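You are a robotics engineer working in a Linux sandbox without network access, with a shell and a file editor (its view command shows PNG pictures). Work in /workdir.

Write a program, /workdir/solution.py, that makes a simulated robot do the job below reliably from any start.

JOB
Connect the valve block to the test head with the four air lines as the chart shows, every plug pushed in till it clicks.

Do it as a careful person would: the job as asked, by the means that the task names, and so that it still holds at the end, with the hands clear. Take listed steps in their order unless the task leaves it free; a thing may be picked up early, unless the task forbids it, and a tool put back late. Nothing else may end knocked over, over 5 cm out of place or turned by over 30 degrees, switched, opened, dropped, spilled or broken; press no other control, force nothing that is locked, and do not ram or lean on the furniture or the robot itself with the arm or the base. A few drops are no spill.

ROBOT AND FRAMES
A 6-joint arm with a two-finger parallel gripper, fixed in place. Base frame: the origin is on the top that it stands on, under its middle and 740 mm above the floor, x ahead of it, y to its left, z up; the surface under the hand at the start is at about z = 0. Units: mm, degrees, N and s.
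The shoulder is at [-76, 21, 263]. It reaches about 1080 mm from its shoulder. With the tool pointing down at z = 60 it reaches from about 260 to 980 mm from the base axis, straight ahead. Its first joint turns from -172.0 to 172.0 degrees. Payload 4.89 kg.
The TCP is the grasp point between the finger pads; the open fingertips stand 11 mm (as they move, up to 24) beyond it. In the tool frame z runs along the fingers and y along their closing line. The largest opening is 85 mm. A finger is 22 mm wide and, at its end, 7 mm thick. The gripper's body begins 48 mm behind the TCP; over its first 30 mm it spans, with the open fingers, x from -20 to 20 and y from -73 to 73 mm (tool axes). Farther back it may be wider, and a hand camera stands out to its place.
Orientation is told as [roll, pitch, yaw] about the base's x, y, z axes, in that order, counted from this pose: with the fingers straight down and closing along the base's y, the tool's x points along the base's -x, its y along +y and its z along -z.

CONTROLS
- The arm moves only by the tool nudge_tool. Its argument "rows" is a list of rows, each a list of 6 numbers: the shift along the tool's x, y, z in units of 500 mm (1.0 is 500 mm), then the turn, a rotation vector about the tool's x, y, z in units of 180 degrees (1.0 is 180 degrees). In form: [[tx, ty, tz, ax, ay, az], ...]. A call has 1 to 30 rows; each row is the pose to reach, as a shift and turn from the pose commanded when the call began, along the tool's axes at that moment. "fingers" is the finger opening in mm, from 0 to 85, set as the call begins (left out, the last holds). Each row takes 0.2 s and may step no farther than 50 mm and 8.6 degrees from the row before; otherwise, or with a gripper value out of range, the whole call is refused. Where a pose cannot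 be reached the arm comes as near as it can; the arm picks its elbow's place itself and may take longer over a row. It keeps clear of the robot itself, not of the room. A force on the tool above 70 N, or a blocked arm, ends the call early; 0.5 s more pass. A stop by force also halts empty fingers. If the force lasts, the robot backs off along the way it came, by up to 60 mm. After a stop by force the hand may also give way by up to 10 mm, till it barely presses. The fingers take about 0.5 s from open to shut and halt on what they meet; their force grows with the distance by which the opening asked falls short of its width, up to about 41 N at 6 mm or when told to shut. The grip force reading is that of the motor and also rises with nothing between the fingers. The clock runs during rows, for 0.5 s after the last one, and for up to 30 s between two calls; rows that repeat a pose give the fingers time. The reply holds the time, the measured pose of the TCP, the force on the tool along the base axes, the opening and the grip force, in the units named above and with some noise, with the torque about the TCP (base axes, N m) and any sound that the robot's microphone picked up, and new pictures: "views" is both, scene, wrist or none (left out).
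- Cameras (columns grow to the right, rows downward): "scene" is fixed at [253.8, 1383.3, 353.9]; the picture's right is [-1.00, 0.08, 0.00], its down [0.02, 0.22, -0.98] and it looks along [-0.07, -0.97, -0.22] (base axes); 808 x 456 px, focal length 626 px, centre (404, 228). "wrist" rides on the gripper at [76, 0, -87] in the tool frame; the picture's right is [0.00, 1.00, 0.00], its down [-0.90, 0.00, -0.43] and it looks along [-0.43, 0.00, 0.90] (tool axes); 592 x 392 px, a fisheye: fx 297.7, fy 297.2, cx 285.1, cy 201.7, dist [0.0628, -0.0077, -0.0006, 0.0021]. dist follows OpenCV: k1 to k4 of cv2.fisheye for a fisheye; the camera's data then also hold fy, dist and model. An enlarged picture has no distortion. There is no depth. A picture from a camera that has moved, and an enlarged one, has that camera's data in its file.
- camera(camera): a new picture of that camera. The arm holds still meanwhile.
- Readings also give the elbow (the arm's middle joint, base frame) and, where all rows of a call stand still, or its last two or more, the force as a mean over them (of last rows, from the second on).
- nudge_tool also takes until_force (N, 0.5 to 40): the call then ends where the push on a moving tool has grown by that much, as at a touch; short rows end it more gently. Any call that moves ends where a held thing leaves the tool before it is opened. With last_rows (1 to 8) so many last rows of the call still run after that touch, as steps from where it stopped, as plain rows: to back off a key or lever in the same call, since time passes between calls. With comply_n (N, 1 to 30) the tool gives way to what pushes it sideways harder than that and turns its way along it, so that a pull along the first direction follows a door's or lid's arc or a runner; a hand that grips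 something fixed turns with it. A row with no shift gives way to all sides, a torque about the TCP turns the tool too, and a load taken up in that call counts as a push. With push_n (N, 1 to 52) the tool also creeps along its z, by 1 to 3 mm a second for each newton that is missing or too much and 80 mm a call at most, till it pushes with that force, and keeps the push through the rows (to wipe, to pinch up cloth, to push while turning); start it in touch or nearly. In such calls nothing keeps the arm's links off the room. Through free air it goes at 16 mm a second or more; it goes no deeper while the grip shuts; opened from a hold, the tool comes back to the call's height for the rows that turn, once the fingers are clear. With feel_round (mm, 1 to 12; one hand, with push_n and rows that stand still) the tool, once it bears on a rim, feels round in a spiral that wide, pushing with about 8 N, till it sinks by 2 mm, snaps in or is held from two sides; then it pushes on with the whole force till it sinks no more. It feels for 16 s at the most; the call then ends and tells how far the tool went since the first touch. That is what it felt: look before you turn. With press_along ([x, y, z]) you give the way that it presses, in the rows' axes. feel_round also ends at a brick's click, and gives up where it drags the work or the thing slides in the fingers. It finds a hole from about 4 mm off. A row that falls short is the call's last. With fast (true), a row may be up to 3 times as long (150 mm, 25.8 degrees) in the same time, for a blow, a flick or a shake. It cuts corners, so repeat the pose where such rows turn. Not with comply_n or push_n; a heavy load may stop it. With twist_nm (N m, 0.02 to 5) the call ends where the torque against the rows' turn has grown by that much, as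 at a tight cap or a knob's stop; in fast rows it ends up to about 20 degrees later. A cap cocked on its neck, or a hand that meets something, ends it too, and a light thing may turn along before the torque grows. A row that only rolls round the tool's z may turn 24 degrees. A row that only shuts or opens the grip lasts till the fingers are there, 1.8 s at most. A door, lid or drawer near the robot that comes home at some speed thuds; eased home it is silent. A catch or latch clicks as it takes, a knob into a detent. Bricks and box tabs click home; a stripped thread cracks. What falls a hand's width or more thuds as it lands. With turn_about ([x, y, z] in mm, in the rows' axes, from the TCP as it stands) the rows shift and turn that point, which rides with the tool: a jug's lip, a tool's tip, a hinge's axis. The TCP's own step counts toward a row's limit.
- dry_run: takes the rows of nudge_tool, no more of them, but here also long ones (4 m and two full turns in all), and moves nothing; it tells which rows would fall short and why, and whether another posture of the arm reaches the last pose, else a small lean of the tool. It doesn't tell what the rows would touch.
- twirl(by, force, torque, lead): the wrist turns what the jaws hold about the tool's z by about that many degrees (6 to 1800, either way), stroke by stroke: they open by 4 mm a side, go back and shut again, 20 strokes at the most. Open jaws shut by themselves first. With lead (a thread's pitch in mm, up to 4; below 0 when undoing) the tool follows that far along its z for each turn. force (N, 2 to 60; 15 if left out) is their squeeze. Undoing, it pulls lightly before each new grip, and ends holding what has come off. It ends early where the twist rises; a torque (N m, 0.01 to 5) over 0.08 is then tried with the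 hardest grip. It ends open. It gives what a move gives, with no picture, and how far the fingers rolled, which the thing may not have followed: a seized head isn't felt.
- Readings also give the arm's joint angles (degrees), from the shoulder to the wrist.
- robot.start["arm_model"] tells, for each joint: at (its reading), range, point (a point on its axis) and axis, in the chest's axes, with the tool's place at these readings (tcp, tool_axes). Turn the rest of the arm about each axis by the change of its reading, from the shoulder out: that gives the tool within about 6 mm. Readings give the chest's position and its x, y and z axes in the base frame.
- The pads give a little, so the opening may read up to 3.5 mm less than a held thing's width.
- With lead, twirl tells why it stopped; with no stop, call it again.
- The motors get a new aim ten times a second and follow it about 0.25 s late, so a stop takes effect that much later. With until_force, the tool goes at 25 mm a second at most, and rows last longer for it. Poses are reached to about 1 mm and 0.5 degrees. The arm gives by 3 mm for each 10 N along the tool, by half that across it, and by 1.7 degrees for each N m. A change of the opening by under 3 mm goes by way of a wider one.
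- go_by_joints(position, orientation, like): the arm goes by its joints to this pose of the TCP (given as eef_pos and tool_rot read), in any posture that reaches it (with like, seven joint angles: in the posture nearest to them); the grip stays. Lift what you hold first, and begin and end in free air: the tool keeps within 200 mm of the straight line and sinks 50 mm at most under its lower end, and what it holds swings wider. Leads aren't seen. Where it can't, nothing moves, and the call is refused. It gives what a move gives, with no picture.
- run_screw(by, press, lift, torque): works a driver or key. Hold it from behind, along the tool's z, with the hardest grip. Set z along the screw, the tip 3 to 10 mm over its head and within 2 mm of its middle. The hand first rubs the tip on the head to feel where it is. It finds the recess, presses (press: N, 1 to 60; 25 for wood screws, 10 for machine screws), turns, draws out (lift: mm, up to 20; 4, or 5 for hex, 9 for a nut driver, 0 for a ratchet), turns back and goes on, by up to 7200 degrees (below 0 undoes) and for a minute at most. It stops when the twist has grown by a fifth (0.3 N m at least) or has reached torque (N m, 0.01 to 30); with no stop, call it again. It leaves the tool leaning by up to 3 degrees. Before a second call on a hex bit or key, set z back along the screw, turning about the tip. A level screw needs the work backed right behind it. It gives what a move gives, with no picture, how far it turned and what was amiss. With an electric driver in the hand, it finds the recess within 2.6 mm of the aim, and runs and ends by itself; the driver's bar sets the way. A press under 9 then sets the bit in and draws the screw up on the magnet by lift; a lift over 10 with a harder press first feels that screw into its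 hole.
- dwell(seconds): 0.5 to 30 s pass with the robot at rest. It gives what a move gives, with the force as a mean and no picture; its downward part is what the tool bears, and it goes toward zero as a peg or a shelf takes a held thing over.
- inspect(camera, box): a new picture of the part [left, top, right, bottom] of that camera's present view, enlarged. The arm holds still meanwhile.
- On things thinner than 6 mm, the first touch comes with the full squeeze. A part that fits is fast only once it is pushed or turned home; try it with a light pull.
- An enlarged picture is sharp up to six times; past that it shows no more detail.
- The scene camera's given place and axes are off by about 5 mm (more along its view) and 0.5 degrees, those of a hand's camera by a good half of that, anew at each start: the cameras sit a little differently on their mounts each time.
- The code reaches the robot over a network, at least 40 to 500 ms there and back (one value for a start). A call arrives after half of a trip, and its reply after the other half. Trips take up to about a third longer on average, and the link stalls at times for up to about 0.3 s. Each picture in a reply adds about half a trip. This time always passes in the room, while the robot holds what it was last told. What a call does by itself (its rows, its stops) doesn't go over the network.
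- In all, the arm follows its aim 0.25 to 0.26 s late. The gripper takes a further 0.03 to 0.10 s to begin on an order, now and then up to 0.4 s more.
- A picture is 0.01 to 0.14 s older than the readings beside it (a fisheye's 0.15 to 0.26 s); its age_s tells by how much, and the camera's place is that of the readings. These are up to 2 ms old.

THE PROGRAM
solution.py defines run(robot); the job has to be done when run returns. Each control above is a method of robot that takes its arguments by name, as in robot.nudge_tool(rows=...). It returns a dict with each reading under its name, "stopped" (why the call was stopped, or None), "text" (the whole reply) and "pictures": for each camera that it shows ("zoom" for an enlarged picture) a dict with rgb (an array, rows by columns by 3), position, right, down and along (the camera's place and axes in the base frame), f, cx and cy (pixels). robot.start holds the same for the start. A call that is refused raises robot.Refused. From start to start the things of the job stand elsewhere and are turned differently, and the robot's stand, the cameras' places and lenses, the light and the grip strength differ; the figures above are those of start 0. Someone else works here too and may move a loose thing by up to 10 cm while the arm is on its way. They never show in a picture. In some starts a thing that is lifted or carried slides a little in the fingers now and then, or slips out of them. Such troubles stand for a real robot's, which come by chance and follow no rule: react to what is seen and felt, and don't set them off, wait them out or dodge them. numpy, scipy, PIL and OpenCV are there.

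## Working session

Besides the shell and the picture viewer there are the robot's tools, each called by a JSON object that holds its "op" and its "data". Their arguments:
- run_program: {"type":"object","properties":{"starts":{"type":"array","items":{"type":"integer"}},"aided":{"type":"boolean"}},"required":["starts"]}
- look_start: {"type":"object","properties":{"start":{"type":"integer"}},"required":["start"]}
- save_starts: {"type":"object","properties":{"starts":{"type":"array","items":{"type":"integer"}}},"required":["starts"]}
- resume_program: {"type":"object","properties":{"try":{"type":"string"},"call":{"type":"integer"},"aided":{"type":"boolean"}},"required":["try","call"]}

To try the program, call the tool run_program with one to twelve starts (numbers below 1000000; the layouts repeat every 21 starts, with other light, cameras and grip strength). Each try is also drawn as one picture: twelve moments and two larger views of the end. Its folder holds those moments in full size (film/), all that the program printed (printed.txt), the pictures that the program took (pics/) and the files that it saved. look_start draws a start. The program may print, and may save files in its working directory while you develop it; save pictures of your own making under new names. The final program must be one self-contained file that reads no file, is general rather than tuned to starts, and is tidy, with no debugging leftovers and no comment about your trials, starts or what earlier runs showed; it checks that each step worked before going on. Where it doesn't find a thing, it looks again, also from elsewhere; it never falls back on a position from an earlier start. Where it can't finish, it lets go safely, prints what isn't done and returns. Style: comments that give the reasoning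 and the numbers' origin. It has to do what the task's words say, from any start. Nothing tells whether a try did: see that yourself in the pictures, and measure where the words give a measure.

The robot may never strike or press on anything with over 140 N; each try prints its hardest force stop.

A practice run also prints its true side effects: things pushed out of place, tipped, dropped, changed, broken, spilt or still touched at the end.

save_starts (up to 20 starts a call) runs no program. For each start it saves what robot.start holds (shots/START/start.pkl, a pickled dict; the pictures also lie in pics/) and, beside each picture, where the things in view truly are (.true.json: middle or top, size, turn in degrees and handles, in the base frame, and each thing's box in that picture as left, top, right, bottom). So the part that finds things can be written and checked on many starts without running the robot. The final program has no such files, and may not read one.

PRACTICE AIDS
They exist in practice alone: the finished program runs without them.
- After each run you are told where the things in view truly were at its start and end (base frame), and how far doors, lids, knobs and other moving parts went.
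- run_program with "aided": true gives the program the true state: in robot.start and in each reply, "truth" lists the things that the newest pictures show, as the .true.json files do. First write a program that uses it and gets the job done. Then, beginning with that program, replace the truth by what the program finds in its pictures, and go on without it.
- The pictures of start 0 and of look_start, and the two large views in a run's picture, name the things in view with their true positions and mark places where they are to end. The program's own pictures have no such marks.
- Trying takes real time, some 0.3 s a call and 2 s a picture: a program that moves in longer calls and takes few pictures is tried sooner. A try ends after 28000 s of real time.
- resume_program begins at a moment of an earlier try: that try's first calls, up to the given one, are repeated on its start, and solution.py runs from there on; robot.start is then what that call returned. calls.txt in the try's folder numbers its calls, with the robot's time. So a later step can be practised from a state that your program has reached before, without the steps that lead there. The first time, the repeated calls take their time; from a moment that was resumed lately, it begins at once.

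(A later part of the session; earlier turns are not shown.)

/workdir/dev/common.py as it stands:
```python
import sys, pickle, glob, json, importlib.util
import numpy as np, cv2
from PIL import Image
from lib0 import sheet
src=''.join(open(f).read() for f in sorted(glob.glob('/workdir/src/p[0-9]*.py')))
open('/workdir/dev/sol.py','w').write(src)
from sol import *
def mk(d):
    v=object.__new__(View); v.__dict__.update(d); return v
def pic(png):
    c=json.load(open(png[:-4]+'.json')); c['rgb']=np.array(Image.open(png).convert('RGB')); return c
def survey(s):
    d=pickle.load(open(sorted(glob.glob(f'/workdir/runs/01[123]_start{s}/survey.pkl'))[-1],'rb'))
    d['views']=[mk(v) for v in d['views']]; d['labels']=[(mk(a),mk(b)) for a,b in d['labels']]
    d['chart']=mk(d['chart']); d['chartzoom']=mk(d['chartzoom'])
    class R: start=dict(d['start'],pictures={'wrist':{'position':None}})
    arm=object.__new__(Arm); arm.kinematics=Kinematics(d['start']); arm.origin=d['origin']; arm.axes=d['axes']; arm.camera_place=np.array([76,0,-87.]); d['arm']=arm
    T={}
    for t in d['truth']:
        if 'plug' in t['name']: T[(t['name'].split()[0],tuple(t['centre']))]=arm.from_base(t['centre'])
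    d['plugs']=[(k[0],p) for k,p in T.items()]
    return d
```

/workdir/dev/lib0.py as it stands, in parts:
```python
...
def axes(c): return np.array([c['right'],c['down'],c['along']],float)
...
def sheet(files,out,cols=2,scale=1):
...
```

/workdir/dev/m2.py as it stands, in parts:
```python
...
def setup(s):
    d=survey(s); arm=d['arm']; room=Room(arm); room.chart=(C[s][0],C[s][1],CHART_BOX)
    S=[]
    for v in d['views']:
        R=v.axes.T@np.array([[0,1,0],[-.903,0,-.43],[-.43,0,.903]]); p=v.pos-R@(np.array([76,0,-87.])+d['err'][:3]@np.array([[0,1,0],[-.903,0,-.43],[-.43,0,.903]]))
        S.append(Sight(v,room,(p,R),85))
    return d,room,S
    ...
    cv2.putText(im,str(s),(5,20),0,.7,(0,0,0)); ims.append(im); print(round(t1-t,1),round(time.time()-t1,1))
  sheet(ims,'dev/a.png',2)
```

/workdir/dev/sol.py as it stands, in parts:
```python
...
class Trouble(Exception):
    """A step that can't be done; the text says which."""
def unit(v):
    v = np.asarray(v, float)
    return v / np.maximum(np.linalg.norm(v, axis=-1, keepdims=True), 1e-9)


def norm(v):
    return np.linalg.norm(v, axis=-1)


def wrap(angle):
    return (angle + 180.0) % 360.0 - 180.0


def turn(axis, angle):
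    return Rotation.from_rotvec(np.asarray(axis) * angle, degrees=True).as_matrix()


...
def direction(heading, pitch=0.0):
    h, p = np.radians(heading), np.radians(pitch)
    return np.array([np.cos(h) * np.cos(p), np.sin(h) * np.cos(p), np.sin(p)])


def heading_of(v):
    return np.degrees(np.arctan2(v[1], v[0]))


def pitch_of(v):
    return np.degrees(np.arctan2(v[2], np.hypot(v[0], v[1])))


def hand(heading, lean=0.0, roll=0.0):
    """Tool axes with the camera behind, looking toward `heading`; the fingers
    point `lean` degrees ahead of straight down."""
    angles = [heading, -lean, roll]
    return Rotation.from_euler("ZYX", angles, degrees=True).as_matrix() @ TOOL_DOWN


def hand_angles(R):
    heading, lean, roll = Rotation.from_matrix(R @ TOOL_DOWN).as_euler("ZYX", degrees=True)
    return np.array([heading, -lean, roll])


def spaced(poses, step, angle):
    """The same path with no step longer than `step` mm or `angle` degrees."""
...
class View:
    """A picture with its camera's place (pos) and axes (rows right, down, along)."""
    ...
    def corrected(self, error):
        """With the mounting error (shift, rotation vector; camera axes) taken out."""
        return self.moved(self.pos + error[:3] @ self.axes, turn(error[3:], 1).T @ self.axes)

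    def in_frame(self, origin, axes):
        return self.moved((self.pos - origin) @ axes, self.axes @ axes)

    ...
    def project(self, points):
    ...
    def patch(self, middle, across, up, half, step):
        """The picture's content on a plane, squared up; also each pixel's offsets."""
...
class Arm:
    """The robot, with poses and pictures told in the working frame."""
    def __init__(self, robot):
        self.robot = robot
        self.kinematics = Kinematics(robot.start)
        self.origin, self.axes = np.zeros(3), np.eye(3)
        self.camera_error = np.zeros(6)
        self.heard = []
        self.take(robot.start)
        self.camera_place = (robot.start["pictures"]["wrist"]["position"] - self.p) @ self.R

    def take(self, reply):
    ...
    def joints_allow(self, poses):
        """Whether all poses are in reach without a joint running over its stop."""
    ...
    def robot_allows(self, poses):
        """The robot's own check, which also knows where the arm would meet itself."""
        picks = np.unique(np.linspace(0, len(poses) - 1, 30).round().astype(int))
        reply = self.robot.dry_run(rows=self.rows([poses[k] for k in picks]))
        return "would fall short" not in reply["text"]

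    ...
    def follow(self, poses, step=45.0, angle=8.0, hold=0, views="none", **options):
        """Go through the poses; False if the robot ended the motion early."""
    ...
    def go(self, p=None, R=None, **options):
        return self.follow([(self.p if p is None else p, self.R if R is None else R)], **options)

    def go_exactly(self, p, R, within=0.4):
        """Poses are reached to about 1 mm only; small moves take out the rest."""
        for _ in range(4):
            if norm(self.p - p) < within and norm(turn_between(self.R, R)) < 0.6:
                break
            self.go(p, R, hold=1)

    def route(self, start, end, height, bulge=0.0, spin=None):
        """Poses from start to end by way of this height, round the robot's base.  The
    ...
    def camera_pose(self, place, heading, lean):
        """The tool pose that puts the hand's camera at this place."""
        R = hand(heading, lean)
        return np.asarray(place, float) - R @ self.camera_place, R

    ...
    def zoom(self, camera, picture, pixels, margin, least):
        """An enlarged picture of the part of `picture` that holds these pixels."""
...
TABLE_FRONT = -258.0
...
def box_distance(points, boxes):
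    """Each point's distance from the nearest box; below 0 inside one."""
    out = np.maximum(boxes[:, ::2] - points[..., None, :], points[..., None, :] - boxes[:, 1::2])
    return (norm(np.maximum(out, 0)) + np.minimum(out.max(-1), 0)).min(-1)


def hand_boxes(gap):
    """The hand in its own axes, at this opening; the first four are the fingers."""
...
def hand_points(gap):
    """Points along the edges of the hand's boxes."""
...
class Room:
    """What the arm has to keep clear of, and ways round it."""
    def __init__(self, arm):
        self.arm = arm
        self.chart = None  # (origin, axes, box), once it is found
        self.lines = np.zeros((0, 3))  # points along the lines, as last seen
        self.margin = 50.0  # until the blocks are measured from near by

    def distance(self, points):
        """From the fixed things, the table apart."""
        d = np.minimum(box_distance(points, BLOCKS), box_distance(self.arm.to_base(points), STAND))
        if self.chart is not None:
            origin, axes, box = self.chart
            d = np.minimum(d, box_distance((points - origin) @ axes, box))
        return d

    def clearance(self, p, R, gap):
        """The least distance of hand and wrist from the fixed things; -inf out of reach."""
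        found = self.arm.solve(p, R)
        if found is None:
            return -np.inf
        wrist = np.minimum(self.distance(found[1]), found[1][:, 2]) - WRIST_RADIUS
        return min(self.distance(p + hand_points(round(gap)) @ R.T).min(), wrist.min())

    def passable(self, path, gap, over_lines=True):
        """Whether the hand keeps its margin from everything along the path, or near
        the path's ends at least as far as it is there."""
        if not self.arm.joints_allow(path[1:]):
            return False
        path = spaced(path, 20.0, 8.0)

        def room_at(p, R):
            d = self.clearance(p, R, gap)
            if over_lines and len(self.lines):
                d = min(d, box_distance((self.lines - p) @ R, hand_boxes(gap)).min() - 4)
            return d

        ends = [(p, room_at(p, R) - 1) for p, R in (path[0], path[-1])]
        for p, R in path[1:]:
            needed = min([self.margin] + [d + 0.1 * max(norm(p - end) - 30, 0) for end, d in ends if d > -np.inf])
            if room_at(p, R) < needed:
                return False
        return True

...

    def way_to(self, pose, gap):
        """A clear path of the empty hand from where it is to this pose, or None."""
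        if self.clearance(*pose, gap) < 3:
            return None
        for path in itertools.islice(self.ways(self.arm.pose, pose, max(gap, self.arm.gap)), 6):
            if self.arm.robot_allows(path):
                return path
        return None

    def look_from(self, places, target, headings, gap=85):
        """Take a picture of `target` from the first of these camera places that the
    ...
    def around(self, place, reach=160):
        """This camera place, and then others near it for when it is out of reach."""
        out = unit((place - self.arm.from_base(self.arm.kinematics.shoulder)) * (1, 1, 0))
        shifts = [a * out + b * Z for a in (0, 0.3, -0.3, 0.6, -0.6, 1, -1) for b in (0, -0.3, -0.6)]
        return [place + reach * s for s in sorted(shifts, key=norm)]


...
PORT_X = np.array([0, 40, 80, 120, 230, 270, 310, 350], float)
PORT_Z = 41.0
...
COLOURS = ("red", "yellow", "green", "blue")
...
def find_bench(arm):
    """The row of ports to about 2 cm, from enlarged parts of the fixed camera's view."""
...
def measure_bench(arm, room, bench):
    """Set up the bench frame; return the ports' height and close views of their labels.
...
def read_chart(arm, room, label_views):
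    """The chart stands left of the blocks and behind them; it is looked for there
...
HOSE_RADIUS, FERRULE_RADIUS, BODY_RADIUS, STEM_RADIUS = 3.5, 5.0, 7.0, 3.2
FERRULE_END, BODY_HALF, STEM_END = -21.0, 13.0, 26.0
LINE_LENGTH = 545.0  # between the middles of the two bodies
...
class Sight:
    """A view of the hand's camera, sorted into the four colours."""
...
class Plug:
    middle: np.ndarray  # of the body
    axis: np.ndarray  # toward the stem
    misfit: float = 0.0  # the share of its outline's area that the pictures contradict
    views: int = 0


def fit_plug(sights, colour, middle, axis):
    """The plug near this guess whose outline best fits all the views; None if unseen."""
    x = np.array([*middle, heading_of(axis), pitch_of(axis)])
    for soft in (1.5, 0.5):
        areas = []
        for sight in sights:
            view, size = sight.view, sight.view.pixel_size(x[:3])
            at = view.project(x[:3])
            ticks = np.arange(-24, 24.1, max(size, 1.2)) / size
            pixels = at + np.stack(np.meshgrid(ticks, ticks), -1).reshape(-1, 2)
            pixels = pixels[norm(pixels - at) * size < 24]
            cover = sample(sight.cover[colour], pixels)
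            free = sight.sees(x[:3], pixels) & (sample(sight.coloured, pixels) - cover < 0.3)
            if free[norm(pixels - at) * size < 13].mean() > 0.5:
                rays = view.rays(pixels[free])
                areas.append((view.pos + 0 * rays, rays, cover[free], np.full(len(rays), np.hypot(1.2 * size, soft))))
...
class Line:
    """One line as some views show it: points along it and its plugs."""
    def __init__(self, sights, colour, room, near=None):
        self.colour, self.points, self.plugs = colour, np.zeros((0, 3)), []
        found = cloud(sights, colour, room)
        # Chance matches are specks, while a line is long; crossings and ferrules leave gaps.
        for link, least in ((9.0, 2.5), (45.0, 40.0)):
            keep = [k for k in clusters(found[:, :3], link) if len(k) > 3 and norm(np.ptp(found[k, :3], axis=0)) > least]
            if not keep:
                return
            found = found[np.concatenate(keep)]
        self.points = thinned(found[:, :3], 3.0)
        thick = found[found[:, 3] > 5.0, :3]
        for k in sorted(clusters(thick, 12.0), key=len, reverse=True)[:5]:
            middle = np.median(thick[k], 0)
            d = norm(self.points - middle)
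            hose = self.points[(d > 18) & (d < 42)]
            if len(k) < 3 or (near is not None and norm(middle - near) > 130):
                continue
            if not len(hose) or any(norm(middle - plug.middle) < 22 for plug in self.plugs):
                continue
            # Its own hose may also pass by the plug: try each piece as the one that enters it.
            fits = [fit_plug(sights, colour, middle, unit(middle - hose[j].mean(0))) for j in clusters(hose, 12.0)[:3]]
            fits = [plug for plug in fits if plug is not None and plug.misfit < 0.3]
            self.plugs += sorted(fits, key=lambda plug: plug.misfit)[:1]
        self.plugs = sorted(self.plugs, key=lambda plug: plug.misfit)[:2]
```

```bash
cd /workdir; python3 - <<'E'
s=open('src/p1_base.py').read()
s=s.replace('''        self.camera_place = (robot.start["pictures"]["wrist"]["position"] - self.p) @ self.R
''','''        self.picture = robot.start["pictures"]["wrist"]
        self.mount = View(self.picture).in_frame(self.p, self.R)  # the hand's camera in the tool's axes
''').replace("R @ self.camera_place, R","R @ self.mount.pos, R")
s+='''
    def close_up(self, points, margin):
        """An enlarged view of these points from the hand's camera."""
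        pixels = self.mount.corrected(self.camera_error).project((np.asarray(points) - self.p) @ self.R)
        return self.view(self.zoom("wrist", self.picture, pixels, margin, 60))
'''
open('src/p1_base.py','w').write(s)

s=open('src/p2_room.py').read()
s=s.replace("self.lines = np.zeros((0, 3))  # points along the lines, as last seen","self.lines = {}  # for each colour balls (x, y, z, radius) along the line, as last seen")
a=s.index("    def passable(")
b=s.index("    def way_to(")
s=s[:a]+'''    def balls(self, but=None):
        return np.concatenate([np.zeros((0, 4))] + [b for colour, b in self.lines.items() if colour != but])

    def passable(self, path, gap, carrying=None):
        """Whether the hand keeps its margin from everything along the path, or near
        the path's ends at least as far as it is there.  `carrying` is the colour of a
        line in the hand and points on it, in the hand's axes."""
        if not self.arm.joints_allow(path[1:]):
            return False
        colour, load = carrying or (None, None)
        balls = self.balls(but=colour)

        def room_at(p, R):
            d = [self.clearance(p, R, gap), *(box_distance((balls[:, :3] - p) @ R, hand_boxes(gap)) - balls[:, 3])]
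            return min(d if load is None else d + [self.distance(p + load @ R.T).min()])

        path = spaced(path, 20.0, 8.0)
        ends = [(p, room_at(p, R) - 2) for p, R in (path[0], path[-1])]
        for p, R in path[1:]:
            needed = min([self.margin] + [d + 0.1 * max(norm(p - end) - 40, 0) for end, d in ends if d > -np.inf])
            if room_at(p, R) < needed:
                return False
        return True

    def ways(self, start, end, gap, spin=None, carrying=None):
        """Clear paths between two poses, the lowest and most direct first."""
        lowest = min(start[0][2], end[0][2])
        for bulge, height in itertools.product((0, 90, 180), [0] + [h for h in (125, 170, 230, 320) if h > lowest]):
            path = self.arm.route(start, end, height, bulge, spin)
            if self.passable(path, gap, carrying):
                yield path[1:]

'''+s[b:]
open('src/p2_room.py','w').write(s)

s=open('src/p5_lines.py').read()
s=s.replace('''    views: int = 0
''','''    views: int = 0

    @property
    def frame(self):
        return turn(Z, heading_of(self.axis)) @ turn(Y, -pitch_of(self.axis))

    def balls(self):
        return np.array([[*(self.middle + at * self.axis), radius] for at, radius in (
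            (-17, FERRULE_RADIUS), (-9, BODY_RADIUS), (-3, BODY_RADIUS), (3, BODY_RADIUS), (9, BODY_RADIUS),
            (17, STEM_RADIUS), (23, STEM_RADIUS))])

    def laid_down(self):
        """Shading makes a plug look a little raised; one that is nearly on the table is on it."""
        if abs(self.middle[2] - BODY_RADIUS - 0.7) < 2.5 and -2 < pitch_of(self.axis) < 9:
            return dataclasses.replace(self, middle=np.append(self.middle[:2], BODY_RADIUS),
                                       axis=direction(heading_of(self.axis)))
        return self
''')
s=s.replace("self.plugs = sorted(self.plugs, key=lambda plug: plug.misfit)[:2]","self.plugs = [plug.laid_down() for plug in sorted(self.plugs, key=lambda plug: plug.misfit)[:2]]")
s=s.replace("if plug is not None and plug.misfit < 0.3]","if plug is not None and plug.misfit < 0.25 and plug.views > 1]")
s+='''
    def balls(self, but=None):
        """The line as balls (x, y, z, radius); `but` leaves out a plug and the hose just behind it."""
        points = self.points
        for plug in self.plugs:
            local = (points - plug.middle) @ plug.frame
            rear = -45 if plug is but else FERRULE_END
            points = points[(norm(local[:, 1:]) > 8 - 0.2 * np.minimum(local[:, 0] - FERRULE_END, 0))
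                            | (local[:, 0] < rear) | (local[:, 0] > STEM_END)]
        hose = np.column_stack([points, np.full(len(points), HOSE_RADIUS)])
        return np.concatenate([hose] + [plug.balls() for plug in self.plugs if plug is not but])

    def lengths_from(self, place):
        """How far each point is from `place`, along the line."""
        d = norm(self.points[:, None] - self.points)
        start = norm(self.points - place).argmin()
        # Gaps are bridged, but at a price that makes the way keep to the hose.
        _, previous = dijkstra(np.where(d < 12, d, d * d / 12), indices=start, return_predecessors=True)
        tree = coo_matrix((d[np.arange(len(d)), previous.clip(0)] * (previous >= 0),
                           (np.arange(len(d)), previous.clip(0))), d.shape).toarray()
        return dijkstra(tree, directed=False, indices=start) + norm(self.points[start] - place)
'''
open('src/p5_lines.py','w').write(s)
E
cat > src/p6_grips.py <<'E'


# ---------------------------------------------------------------- where to grip

TIP, HALF_PAD = 24.0, 11.0  # the shut fingers' reach beyond the TCP, and half their width
STANDOFF = 7.0  # of the stem's tip from the port, where the plug is lined up
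CARRY_HEIGHT = 75.0  # of a carried plug: over the lines that are plugged in


def hold(reverse, lean, depth=6.0, front=BODY_HALF - 3.0):
    """The hand's pose in the frame of a plug.

    The fingers lean toward the stem, which keeps the hand off the blocks.  Their
    lowest corner is `depth` under the axis (1 mm over the table) and their foremost
    one `front` ahead of the middle (3 mm off the block, once the plug is home).  With
    `reverse` the camera is over the stem rather than the hose; that takes a half turn
    off the last joint."""
    sin, cos = np.sin(np.radians(lean)), np.cos(np.radians(lean))
    p = np.array([front - TIP * sin - HALF_PAD * cos, 0, TIP * cos + HALF_PAD * abs(sin) - depth])
    return p, hand(180, -lean) if reverse else hand(0, lean)


def holding(plug, grip):
    return plug.middle + plug.frame @ grip[0], plug.frame @ grip[1]


def backed_off(pose, by):
    return pose[0] - by * pose[1][:, 2], pose[1]


def raised(pose, by):
    return pose[0] + by * Z, pose[1]


def finger_room(pose, balls, width):
    """The best (room, opening, sideways shift) for putting the fingers round a thing of
    this width among these balls.  What lies between the fingers would be gripped too."""
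    p, R = pose
    local = (balls[:, :3] - p) @ R
    near = norm(local) < 260
    choices = []
    for play, shift in ((6, 0), (4, 0), (4, 2), (4, -2), (2.5, 0), (2.5, 1), (2.5, -1)):
        opening = width + 2 * play
        boxes = hand_boxes(opening)
        boxes[0, 2], boxes[2, 2] = -opening / 2, -opening / 2
        room = np.min(box_distance(local[near] - shift * Y, boxes) - balls[near, 3], initial=12.0)
        choices.append((min(room, 2.0) + 0.25 * (play - abs(shift)), room, opening, shift))
    return max(choices)[1:]


@dataclasses.dataclass
class Pick:
    """A way to pick something up and take it somewhere."""
    grip: tuple  # the hand's pose in the frame of what it holds
    pose: tuple  # of the hand, as it grips
    opening: float
    room: float  # between the fingers and other lines
    path: list = None  # of the hand from there on


class Planner:
    def __init__(self, room, ports):
        self.room, self.arm, self.ports = room, room.arm, ports
        self.grips = [self.grips_for(port) for port in range(8)]

    def before(self, port, gap, lift=0.0):
        """A plug in line with the port, its tip this far from it."""
        return Plug(self.ports[port] - (STEM_END + gap) * Y + lift * Z, Y)

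    def grips_for(self, port):
        """The most upright grips of either kind with which hand and wrist stay clear of
        the blocks, even if a plug that slides in the fingers lets them go 4 mm too far."""
        grips = []
        for reverse in (False, True):
            for lean in (18, 22, 26, 30, 34, 38):
                grip = hold(reverse, lean)
                p, R = holding(self.before(port, BODY_HALF - STEM_END), grip)
                body = hand_points(26)[hand_points(26)[:, 2] < -15]
                if (self.room.clearance(p, R, 26) > 1 and self.room.distance(p + 4 * Y + body @ R.T).min() > 5
                        and self.room.clearance(*holding(self.before(port, 30, 35), grip), 14) > 5):
                    grips.append(grip)
                    break
        return grips

    def reach(self, thing, grip, balls, width=2 * BODY_RADIUS):
        """The pick of a plug or a piece of hose with this grip; None if the hand can't get there."""
        pose = holding(thing, grip)
        room, opening, shift = finger_room(pose, balls, width)
        pose = (pose[0] + shift * pose[1][:, 1], pose[1])
        lowest = (pose[0] + hand_points(14) @ pose[1].T)[:, 2].min()
        if lowest < 0.5 and thing.middle[1] > TABLE_FRONT - 15:
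            if lowest < -1.5:
                return None
            pose = raised(pose, 0.5 - lowest)
        if any(self.room.clearance(*at, opening) < 1 for at in (pose, backed_off(pose, 35), raised(pose, 25))):
            return None
        return Pick(grip, pose, opening, room)

    def carry(self, pick, colour, end, spin, lift):
        """The path that lifts what was picked and takes it to the hand's pose `end`."""
        p, R = pick.grip
        load = (np.array([[STEM_END, 0, 0], [0, 0, -BODY_RADIUS]]) - p) @ R
        for height in (lift, 25):
            up = raised(pick.pose, height)
            for path in self.room.ways(up, end, 14, spin, (colour, load)):
                return [up] + path
        return None

    def to_port(self, plug, port, colour, balls, tied, least=-0.5, with_path=True):
        """The ways to pick this plug up and line it up with its port.  With the line's
        other end `tied`, the plug has to turn the way that leaves a plain U."""
        heading = heading_of(plug.axis)
        spin = wrap(90 - heading) if not tied else 90 - (heading % 360 if port < 4 else heading)
        for grip in self.grips[port]:
            pick = self.reach(plug, grip, balls)
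            if pick is None or pick.room < least:
                continue
            over = holding(self.before(port, 30, CARRY_HEIGHT - PORT_Z), grip)
            if not self.arm.joints_allow([pick.pose] + self.arm.route(raised(pick.pose, 25), over, 0, 0, spin)):
                continue
            if with_path:
                pick.path = self.carry(pick, colour, over, spin, max(CARRY_HEIGHT - plug.middle[2], 35))
                if pick.path is None:
                    continue
                pick.path += [holding(self.before(port, 14, 12), grip), holding(self.before(port, STANDOFF), grip)]
            yield pick
E
cat > src/p7_job.py <<'E'


# ---------------------------------------------------------------- the job

PORT_NAMES = [f"valve port {k}" for k in range(1, 5)] + [f"head port {k}" for k in range(1, 5)]
# Camera places and aims that show the bench in front of the blocks and behind them.
SURVEY = (((-40, -250, 380), (-40, -100, 0)), ((150, 20, 400), (150, -10, 0)), ((340, -250, 380), (340, -100, 0)))


class Job:
    def __init__(self, robot):
        self.arm = Arm(robot)
        self.room = Room(self.arm)
        self.wiring = {}  # colour: (valve port, head port)
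        self.seated = set()  # ports whose plug has clicked and held
        self.lines = {}

    def prepare(self):
        bench = find_bench(self.arm)
        if bench is None:
            raise Trouble("the ports aren't in the fixed camera's view")
        height, labels = measure_bench(self.arm, self.room, bench)
        self.ports = np.array([[x, 0, height] for x in PORT_X])
        self.wiring = read_chart(self.arm, self.room, labels)
        self.planner = Planner(self.room, self.ports)

    # ---- looking

    def sight(self, places, target, headings):
        view = self.room.look_from(places, target, headings)
        return [] if view is None else [Sight(view, self.room, self.arm.pose, 85)]

    def sights_of(self, target, headings):
        """Two views from near by, far enough apart to tell heights."""
        sights = []
        side = direction(headings[0] + 90) * np.sign((self.arm.p - target) @ direction(headings[0] + 90) + 1e-6)
        for sign in (1, -1):
            places = [target + height * (Z + sign * across * side + back * direction(headings[0]))
                      for height in (190, 260, 340) for across, back in ((0.3, -0.15), (0.05, -0.15), (0.55, -0.15), (0.3, -0.6), (-0.2, -0.6))]
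            places = [p for p in places if all(norm(unit(p - target) - unit(s.view.pos - target)) > 0.33 for s in sights)]
            sights += self.sight(places, target, headings)
        return sights

    def at_port(self, plug):
        """The port that this plug sits in, or None."""
        off = plug.middle + STEM_END * plug.axis - self.ports
        inside = np.flatnonzero((norm(off[:, ::2]) < 7) & (off[:, 1] > 0) & (plug.axis[1] > 0.9))
        return inside[0] if len(inside) else None

    def loose_plugs(self, line):
        return [plug for plug in line.plugs if self.at_port(plug) not in self.seated]

    def open_ports(self, colour):
        return [port for port in self.wiring[colour] if port not in self.seated]

    def survey(self):
        """Find all lines.  Where a plug is missing, look at the place where its hose ends."""
        sights = []
        for place, target in SURVEY[::1 if self.arm.p[0] < 150 else -1]:
            sights += self.sight(self.room.around(np.array(place, float)), target, (90, 270))
        self.lines = {colour: Line(sights, colour, self.room) for colour in COLOURS}
        self.note_lines()
        for colour, line in self.lines.items():
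            known = [plug.middle for plug in self.loose_plugs(line)]
            known += [self.ports[port] for port in self.wiring[colour] if port in self.seated]
            if len(known) == 1 and len(line.points):
                lengths = line.lengths_from(known[0])
                end = line.points[np.where(lengths < LINE_LENGTH + 30, lengths, 0).argmax()]
                more = self.sights_of(end + 30 * unit(end - line.points.mean(0)), (90, 270, 180, 0))
                self.lines[colour] = Line(sights + more, colour, self.room)
        self.note_lines()

    def note_lines(self):
        self.room.lines = {colour: line.balls() for colour, line in self.lines.items()}

    def balls_round(self, line, plug):
        return np.concatenate([self.room.balls(but=line.colour), line.balls(but=plug)])

    def look_closely(self, colour, plug, heading):
        """The plug measured from near by and what lies round it; None if it is gone."""
        sights = self.sights_of(plug.middle, (heading, heading + 40, heading - 40))
        close = {c: Line(sights, c, self.room, near=plug.middle) for c in COLOURS} if len(sights) == 2 else {}
        found = [p for p in close[colour].plugs if norm(p.middle - plug.middle) < 15] if close else []
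        if not found:
            return None
        # What the survey showed still counts, less its error of about 2 mm.
        balls = [self.balls_round(self.lines[colour], plug) - (0, 0, 0, 2)]
        balls += [line.balls(but=found[0]) for line in close.values()]
        return found[0], np.concatenate(balls)

    # ---- choosing

    def tasks(self):
        """(colour, plug, port) for each plug that could go in next, the most pressing first.

        The head end goes in first: a hose pushes its free end along, and left of the
        blocks there is room for that.  A line that is begun is finished before the next."""
        tasks = []
        for colour, line in self.lines.items():
            ports, plugs = self.open_ports(colour), self.loose_plugs(line)
            if ports and len(plugs) >= len(ports):
                plug = max(plugs, key=lambda plug: plug.middle[0] + 60 * plug.axis[0])
                # Plugs in front of the ports get covered by other lines, so they go early.
                covered = sum(box_distance(p.middle, np.array([[0, 350, -120, 0, 0, 50]])) for p in plugs)
                tasks.append((len(ports), covered, (colour, plug, ports[-1])))
        return [task for *_, task in sorted(tasks, key=lambda t: t[:2])]

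    def picks(self, colour, plug, port, balls, **options):
        return self.planner.to_port(plug, port, colour, balls, len(self.open_ports(colour)) == 1, **options)

    # ---- handling

    def grip(self, pick, width):
        """Go to the pick and shut the fingers; False if they don't hold a thing this wide."""
        arm = self.arm
        hover = backed_off(pick.pose, 35)
        way = self.room.way_to(hover, pick.opening)
        if way is None or not arm.robot_allows(way + [pick.pose] + pick.path):
            return None
        if not arm.follow(way, fingers=pick.opening):
            return False
        arm.go_exactly(*backed_off(pick.pose, 17))
        if arm.go(*pick.pose, step=5.0, until_force=5):
            arm.go_exactly(*pick.pose)
            arm.go(fingers=0, hold=2)
            if width - 3.5 < arm.gap < width + 1.5:
                return True
        self.let_go(pick.opening)
        return False

    def let_go(self, opening=26):
        arm = self.arm
        arm.go(fingers=max(opening, arm.gap), hold=2)
        arm.go(*backed_off(arm.pose, 45))

    def connect(self, colour, plug, port, pick):
        """Pick the plug up and push it in; None if it turns out that it can't be gripped."""
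        arm = self.arm
        seen = self.look_closely(colour, plug, hand_angles(pick.pose[1])[0])
        if seen is None:
            return False
        plug, balls = seen
        for pick in self.picks(colour, plug, port, balls):
            held = self.grip(pick, 2 * BODY_RADIUS)
            if held is not None:
                break
        else:
            return None
        if not held:
            return False
        in_hand = Plug((plug.middle - arm.p) @ arm.R * (1, 0, 1), unit(plug.axis @ arm.R * (1, 0, 1)))
        if arm.follow(pick.path, step=30.0) and self.push_in(colour, port, in_hand):
            self.seated.add(port)
            print(f"{colour} plug clicked into {PORT_NAMES[port]}")
        self.let_go()
        return port in self.seated

    def work(self):
        for _ in range(30):
            self.survey()
            if len(self.seated) == 8:
                return
            for colour, plug, port in self.tasks():
                pick = next(self.picks(colour, plug, port, self.balls_round(self.lines[colour], plug), least=-2.0), None)
                if pick is not None and self.connect(colour, plug, port, pick) is not None:
                    break
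            else:
                raise Trouble("no plug can be gripped")
E
cat > dev/x_v1.py <<'E'


import pickle, time
LOG = []


def _push_in(self, colour, port, in_hand):
    arm = self.arm
    target = self.ports[port]
    tip_t = in_hand.middle + STEM_END * in_hand.axis
    R = arm.R
    rec = dict(colour=colour, port=port, target=target, in_hand=(in_hand.middle, in_hand.axis), err=arm.camera_error, tries=[])
    LOG.append(rec)
    print("  at port", port, "angles", hand_angles(R).round(), "gap", arm.gap, "F", arm.force.round(1))
    if arm.gap < 10:
        return False
    for dx, dz in ((0, 0), (0, 2), (0, -2), (0, 4), (0, -4), (2, 0), (-2, 0)):
        arm.go_exactly(target - STANDOFF * Y + dx * X + dz * Z - R @ tip_t, R)
        mid = arm.p + arm.R @ in_hand.middle
        v = arm.close_up([mid - 30 * Y, target + 10 * Z, mid + 12 * X, mid - 12 * X], 6)
        t = dict(view=v.__dict__, pose=arm.pose, d=(dx, dz))
        rec["tries"].append(t)
        arm.go(arm.p + (STANDOFF - 2) * Y, hold=1)
        arm.go(arm.p + 7 * Y, step=0.6, until_force=3, hold=2)
        depth = (arm.p + arm.R @ tip_t - target)
        print("   try", dx, dz, "tip", depth.round(1), "F", arm.force.round(1), bool(arm.stopped))
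        t.update(depth=depth, force=arm.force, pose2=arm.pose)
        if depth[1] > 2.5:
            arm.heard.clear()
            arm.go(arm.p + (16.5 - depth[1]) * Y, step=1.5, until_force=18, hold=2)
            depth = (arm.p + arm.R @ tip_t - target)
            print("   push", depth.round(1), "F", arm.force.round(1), arm.heard, bool(arm.stopped))
            t.update(depth2=depth, heard=list(arm.heard), pose3=arm.pose)
            if arm.heard:
                arm.go(arm.p - 6 * Y, step=1.0, until_force=12, hold=2)
                print("   pull", (arm.p + arm.R @ tip_t - target).round(1), "F", arm.force.round(1), bool(arm.stopped))
                v = arm.close_up([mid - 10 * Y, target + 10 * Z, mid + 12 * X, mid - 12 * X], 6)
                t.update(view4=v.__dict__, pose4=arm.pose)
                return True
    return False


Job.push_in = _push_in
_survey = Job.survey


def survey(self):
    _survey(self)
    print("survey", round(self.arm.reply["t"]), " ".join(f"{c[0]}:" + ",".join(f"({p.middle[0]:.0f} {p.middle[1]:.0f} {p.middle[2]:.0f} h{heading_of(p.axis):.0f})" for p in self.loose_plugs(l)) for c, l in self.lines.items()))


Job.survey = survey


def run(robot):
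    job = Job(robot)
    try:
        job.prepare()
        print("bench", job.arm.origin.round(1), heading_of(job.arm.axes[:, 0]).round(2), job.ports[0, 2].round(2), job.arm.camera_error.round(2))
        print([[tuple(hand_angles(R)[:2].round().astype(int).tolist()) for p, R in g] for g in job.planner.grips])
        job.work()
    except Trouble as e:
        print("TROUBLE", e)
    finally:
        pickle.dump(LOG, open("log.pkl", "wb"))
        print("seated", len(job.seated))
E
cat src/p*.py dev/x_v1.py > solution.py; python3 -c "import solution"
cat > dev/m4.py <<'E'
from m2 import *
import sol
for s in (map(int,sys.argv[1:]) if len(sys.argv)>1 else range(21)):
    d,room,S=setup(s); room.margin=15
    job=object.__new__(Job); job.arm=d['arm']; job.room=room; job.seated=set(); job.wiring={'red': (3, 5), 'green': (2, 7), 'yellow': (1, 4), 'blue': (0, 6)}
    job.ports=np.array([[x,0,41.] for x in PORT_X]); job.planner=Planner(room,job.ports)
    job.lines={c:Line(S,c,room) for c in COLOURS}; job.note_lines(); t=time.time(); out=[]
    for c,plug,port in job.tasks():
        P=list(job.picks(c,plug,port,job.balls_round(job.lines[c],plug),least=-20))
        out.append(f"{c}({plug.middle[0]:.0f},{plug.middle[1]:.0f}):"+','.join(f"{hand_angles(p.grip[1])[1]:.0f}/{p.room:.1f}" for p in P))
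    print(s,' '.join(out),round(time.time()-t,1),[[int(round(hand_angles(R)[1])) for p,R in g] for g in job.planner.grips])
E
python3 dev/m4.py
```

```text
0 blue(422,-2): green(334,-66): red(310,-143):-30/12.0 yellow(360,-188):-22/12.0 0.4 [[18, -18], [18, -18], [18, -18], [18, -18], [26, -22], [26, -30], [26, -30], [26, -26]]
1 red(523,-76): blue(500,-116):-30/2.2 green(348,-57): yellow(376,-153):-22/3.3 0.4 [[18, -18], [18, -18], [18, -18], [18, -18], [26, -22], [26, -30], [26, -30], [26, -26]]
2 blue(444,-134):-30/12.0 green(546,-31): yellow(332,-144):-22/-4.8 red(358,-176):-30/0.3 0.5 [[18, -18], [18, -18], [18, -18], [18, -18], [26, -22], [26, -30], [26, -30], [26, -26]]
3 green(452,-4): red(432,-151):26/-6.6,-30/-6.3 blue(350,-95):26/-7.1,-30/-9.5 yellow(516,-203): 0.5 [[18, -18], [18, -18], [18, -18], [18, -18], [26, -22], [26, -30], [26, -30], []]
4 green(461,-57): blue(336,-87):-30/1.8 red(378,-214):-30/-0.1 yellow(535,-183):-22/12.0 0.6 [[18, -18], [18, -18], [18, -18], [18, -18], [26, -22], [26, -30], [26, -30], [26, -26]]
5 blue(535,-42):-30/12.0 green(376,-133):-26/-5.5 red(454,-171):-30/2.1 yellow(521,-139):-22/12.0 0.9 [[18, -18], [18, -18], [18, -18], [18, -18], [26, -22], [26, -30], [26, -30], [26, -26]]
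6 green(454,-6): red(333,-44): yellow(344,-196):-22/12.0 0.2 [[18, -18], [18, -18], [18, -18], [18, -18], [26, -22], [26, -30], [26, -30], [26, -26]]
7 green(339,-46): blue(313,-106):-30/5.3 red(342,-139):-30/-9.7 yellow(448,-199):-22/12.0 0.5 [[18, -18], [18, -18], [18, -18], [18, -18], [26, -22], [26, -30], [26, -30], [26, -26]]
8 blue(474,-52):-30/2.2 green(372,-26): yellow(572,-122):-22/12.0 red(321,-140):-30/-7.0 0.6 [[18, -18], [18, -18], [18, -18], [18, -18], [26, -22], [26, -30], [26, -30], [26, -26]]
9 green(480,5): blue(435,-13): red(361,-40): yellow(329,-212):-22/12.0 0.2 [[18, -18], [18, -18], [18, -18], [18, -18], [26, -22], [26, -30], [26, -30], [26, -26]]
10 green(457,-78):-26/0.7 blue(439,-108):-30/-10.0 red(459,-278):-30/-7.1 yellow(532,-133):-22/12.0 0.7 [[18, -18], [18, -18], [18, -18], [18, -18], [26, -22], [26, -30], [26, -30], [26, -26]]
11 green(400,-51): blue(378,-87):-30/6.8 red(396,-182):-30/-12.3 yellow(505,-214):-22/12.0 0.5 [[18, -18], [18, -18], [18, -18], [18, -18], [26, -22], [26, -30], [26, -30], [26, -26]]
12 yellow(327,-23): green(473,-76):-26/-6.0 red(410,-181):-30/12.0 blue(311,-108):-30/-2.4 0.5 [[18, -18], [18, -18], [18, -18], [18, -18], [26, -22], [26, -30], [26, -30], [26, -26]]
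13 green(426,-61): blue(329,-100):-30/-6.6 yellow(540,-146):-22/12.0 red(371,-177):-30/-9.7 0.7 [[18, -18], [18, -18], [18, -18], [18, -18], [26, -22], [26, -30], [26, -30], [26, -26]]
14 blue(360,-108):-30/12.0 green(365,-29): red(408,-145):-30/-9.3 yellow(504,-209):-22/12.0 0.9 [[18, -18], [18, -18], [18, -18], [18, -18], [26, -22], [26, -30], [26, -30], [26, -26]]
15 green(367,-70): blue(444,-11): red(387,-146):-30/5.8 yellow(391,-186):-22/5.3 0.4 [[18, -18], [18, -18], [18, -18], [18, -18], [26, -22], [26, -30], [26, -30], [26, -26]]
16 green(336,-68): yellow(534,-150):-22/12.0 red(409,-158):-30/-5.1 blue(377,-233):-30/12.0 0.8 [[18, -18], [18, -18], [18, -18], [18, -18], [26, -22], [26, -30], [26, -30], [26, -26]]
17 red(373,-167):-30/-6.1 blue(427,-101):-30/11.7 green(434,-58): 0.4 [[18, -18], [18, -18], [18, -18], [18, -18], [26, -22], [26, -30], [26, -30], [26, -26]]
18 blue(445,-94):-30/12.0 red(490,-195):-30/12.0 yellow(315,-19): green(308,-174):-26/-7.1 0.6 [[18, -18], [18, -18], [18, -18], [18, -18], [26, -22], [26, -30], [26, -30], [26, -26]]
19 green(378,-41): blue(362,-92):-30/-2.4 red(487,-107):-30/8.5 0.4 [[18, -18], [18, -18], [18, -18], [18, -18], [26, -22], [26, -30], [26, -30], [26, -26]]
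20 green(395,-42): blue(396,-9): red(478,-109):-30/12.0 yellow(410,-202):-22/12.0 0.5 [[18, -18], [18, -18], [18, -18], [18, -18], [26, -22], [26, -30], [26, -30], [26, -26]]
```

```bash
cd /workdir; cat > dev/m1.py <<'E'
from m2 import *
ims=[]
for s,col in ((7,'red'),(11,'red'),(13,'blue'),(13,'red'),(14,'red'),(10,'blue'),(17,'red'),(3,'red')):
    d,room,S=setup(s); L={c:Line(S,c,room) for c in COLOURS}
    plug=max(L[col].plugs,key=lambda p:p.middle[0]); v=S[2].view
    im=v.patch(plug.middle,X,Y,(55,40),1/3)[0].clip(0,255).astype(np.uint8).copy()
    for c,l in L.items():
        for b in l.balls(but=plug):
            q=b[:3]-plug.middle; cv2.circle(im,(int((q[0]+55)*3),int((40-q[1])*3)),int(b[3]*3),(0,0,0) if c==col else (255,255,255),1)
    ims.append(im)
sheet(ims,'dev/a.png',4)
E
python3 dev/m1.py
```

```text
(no output)
```

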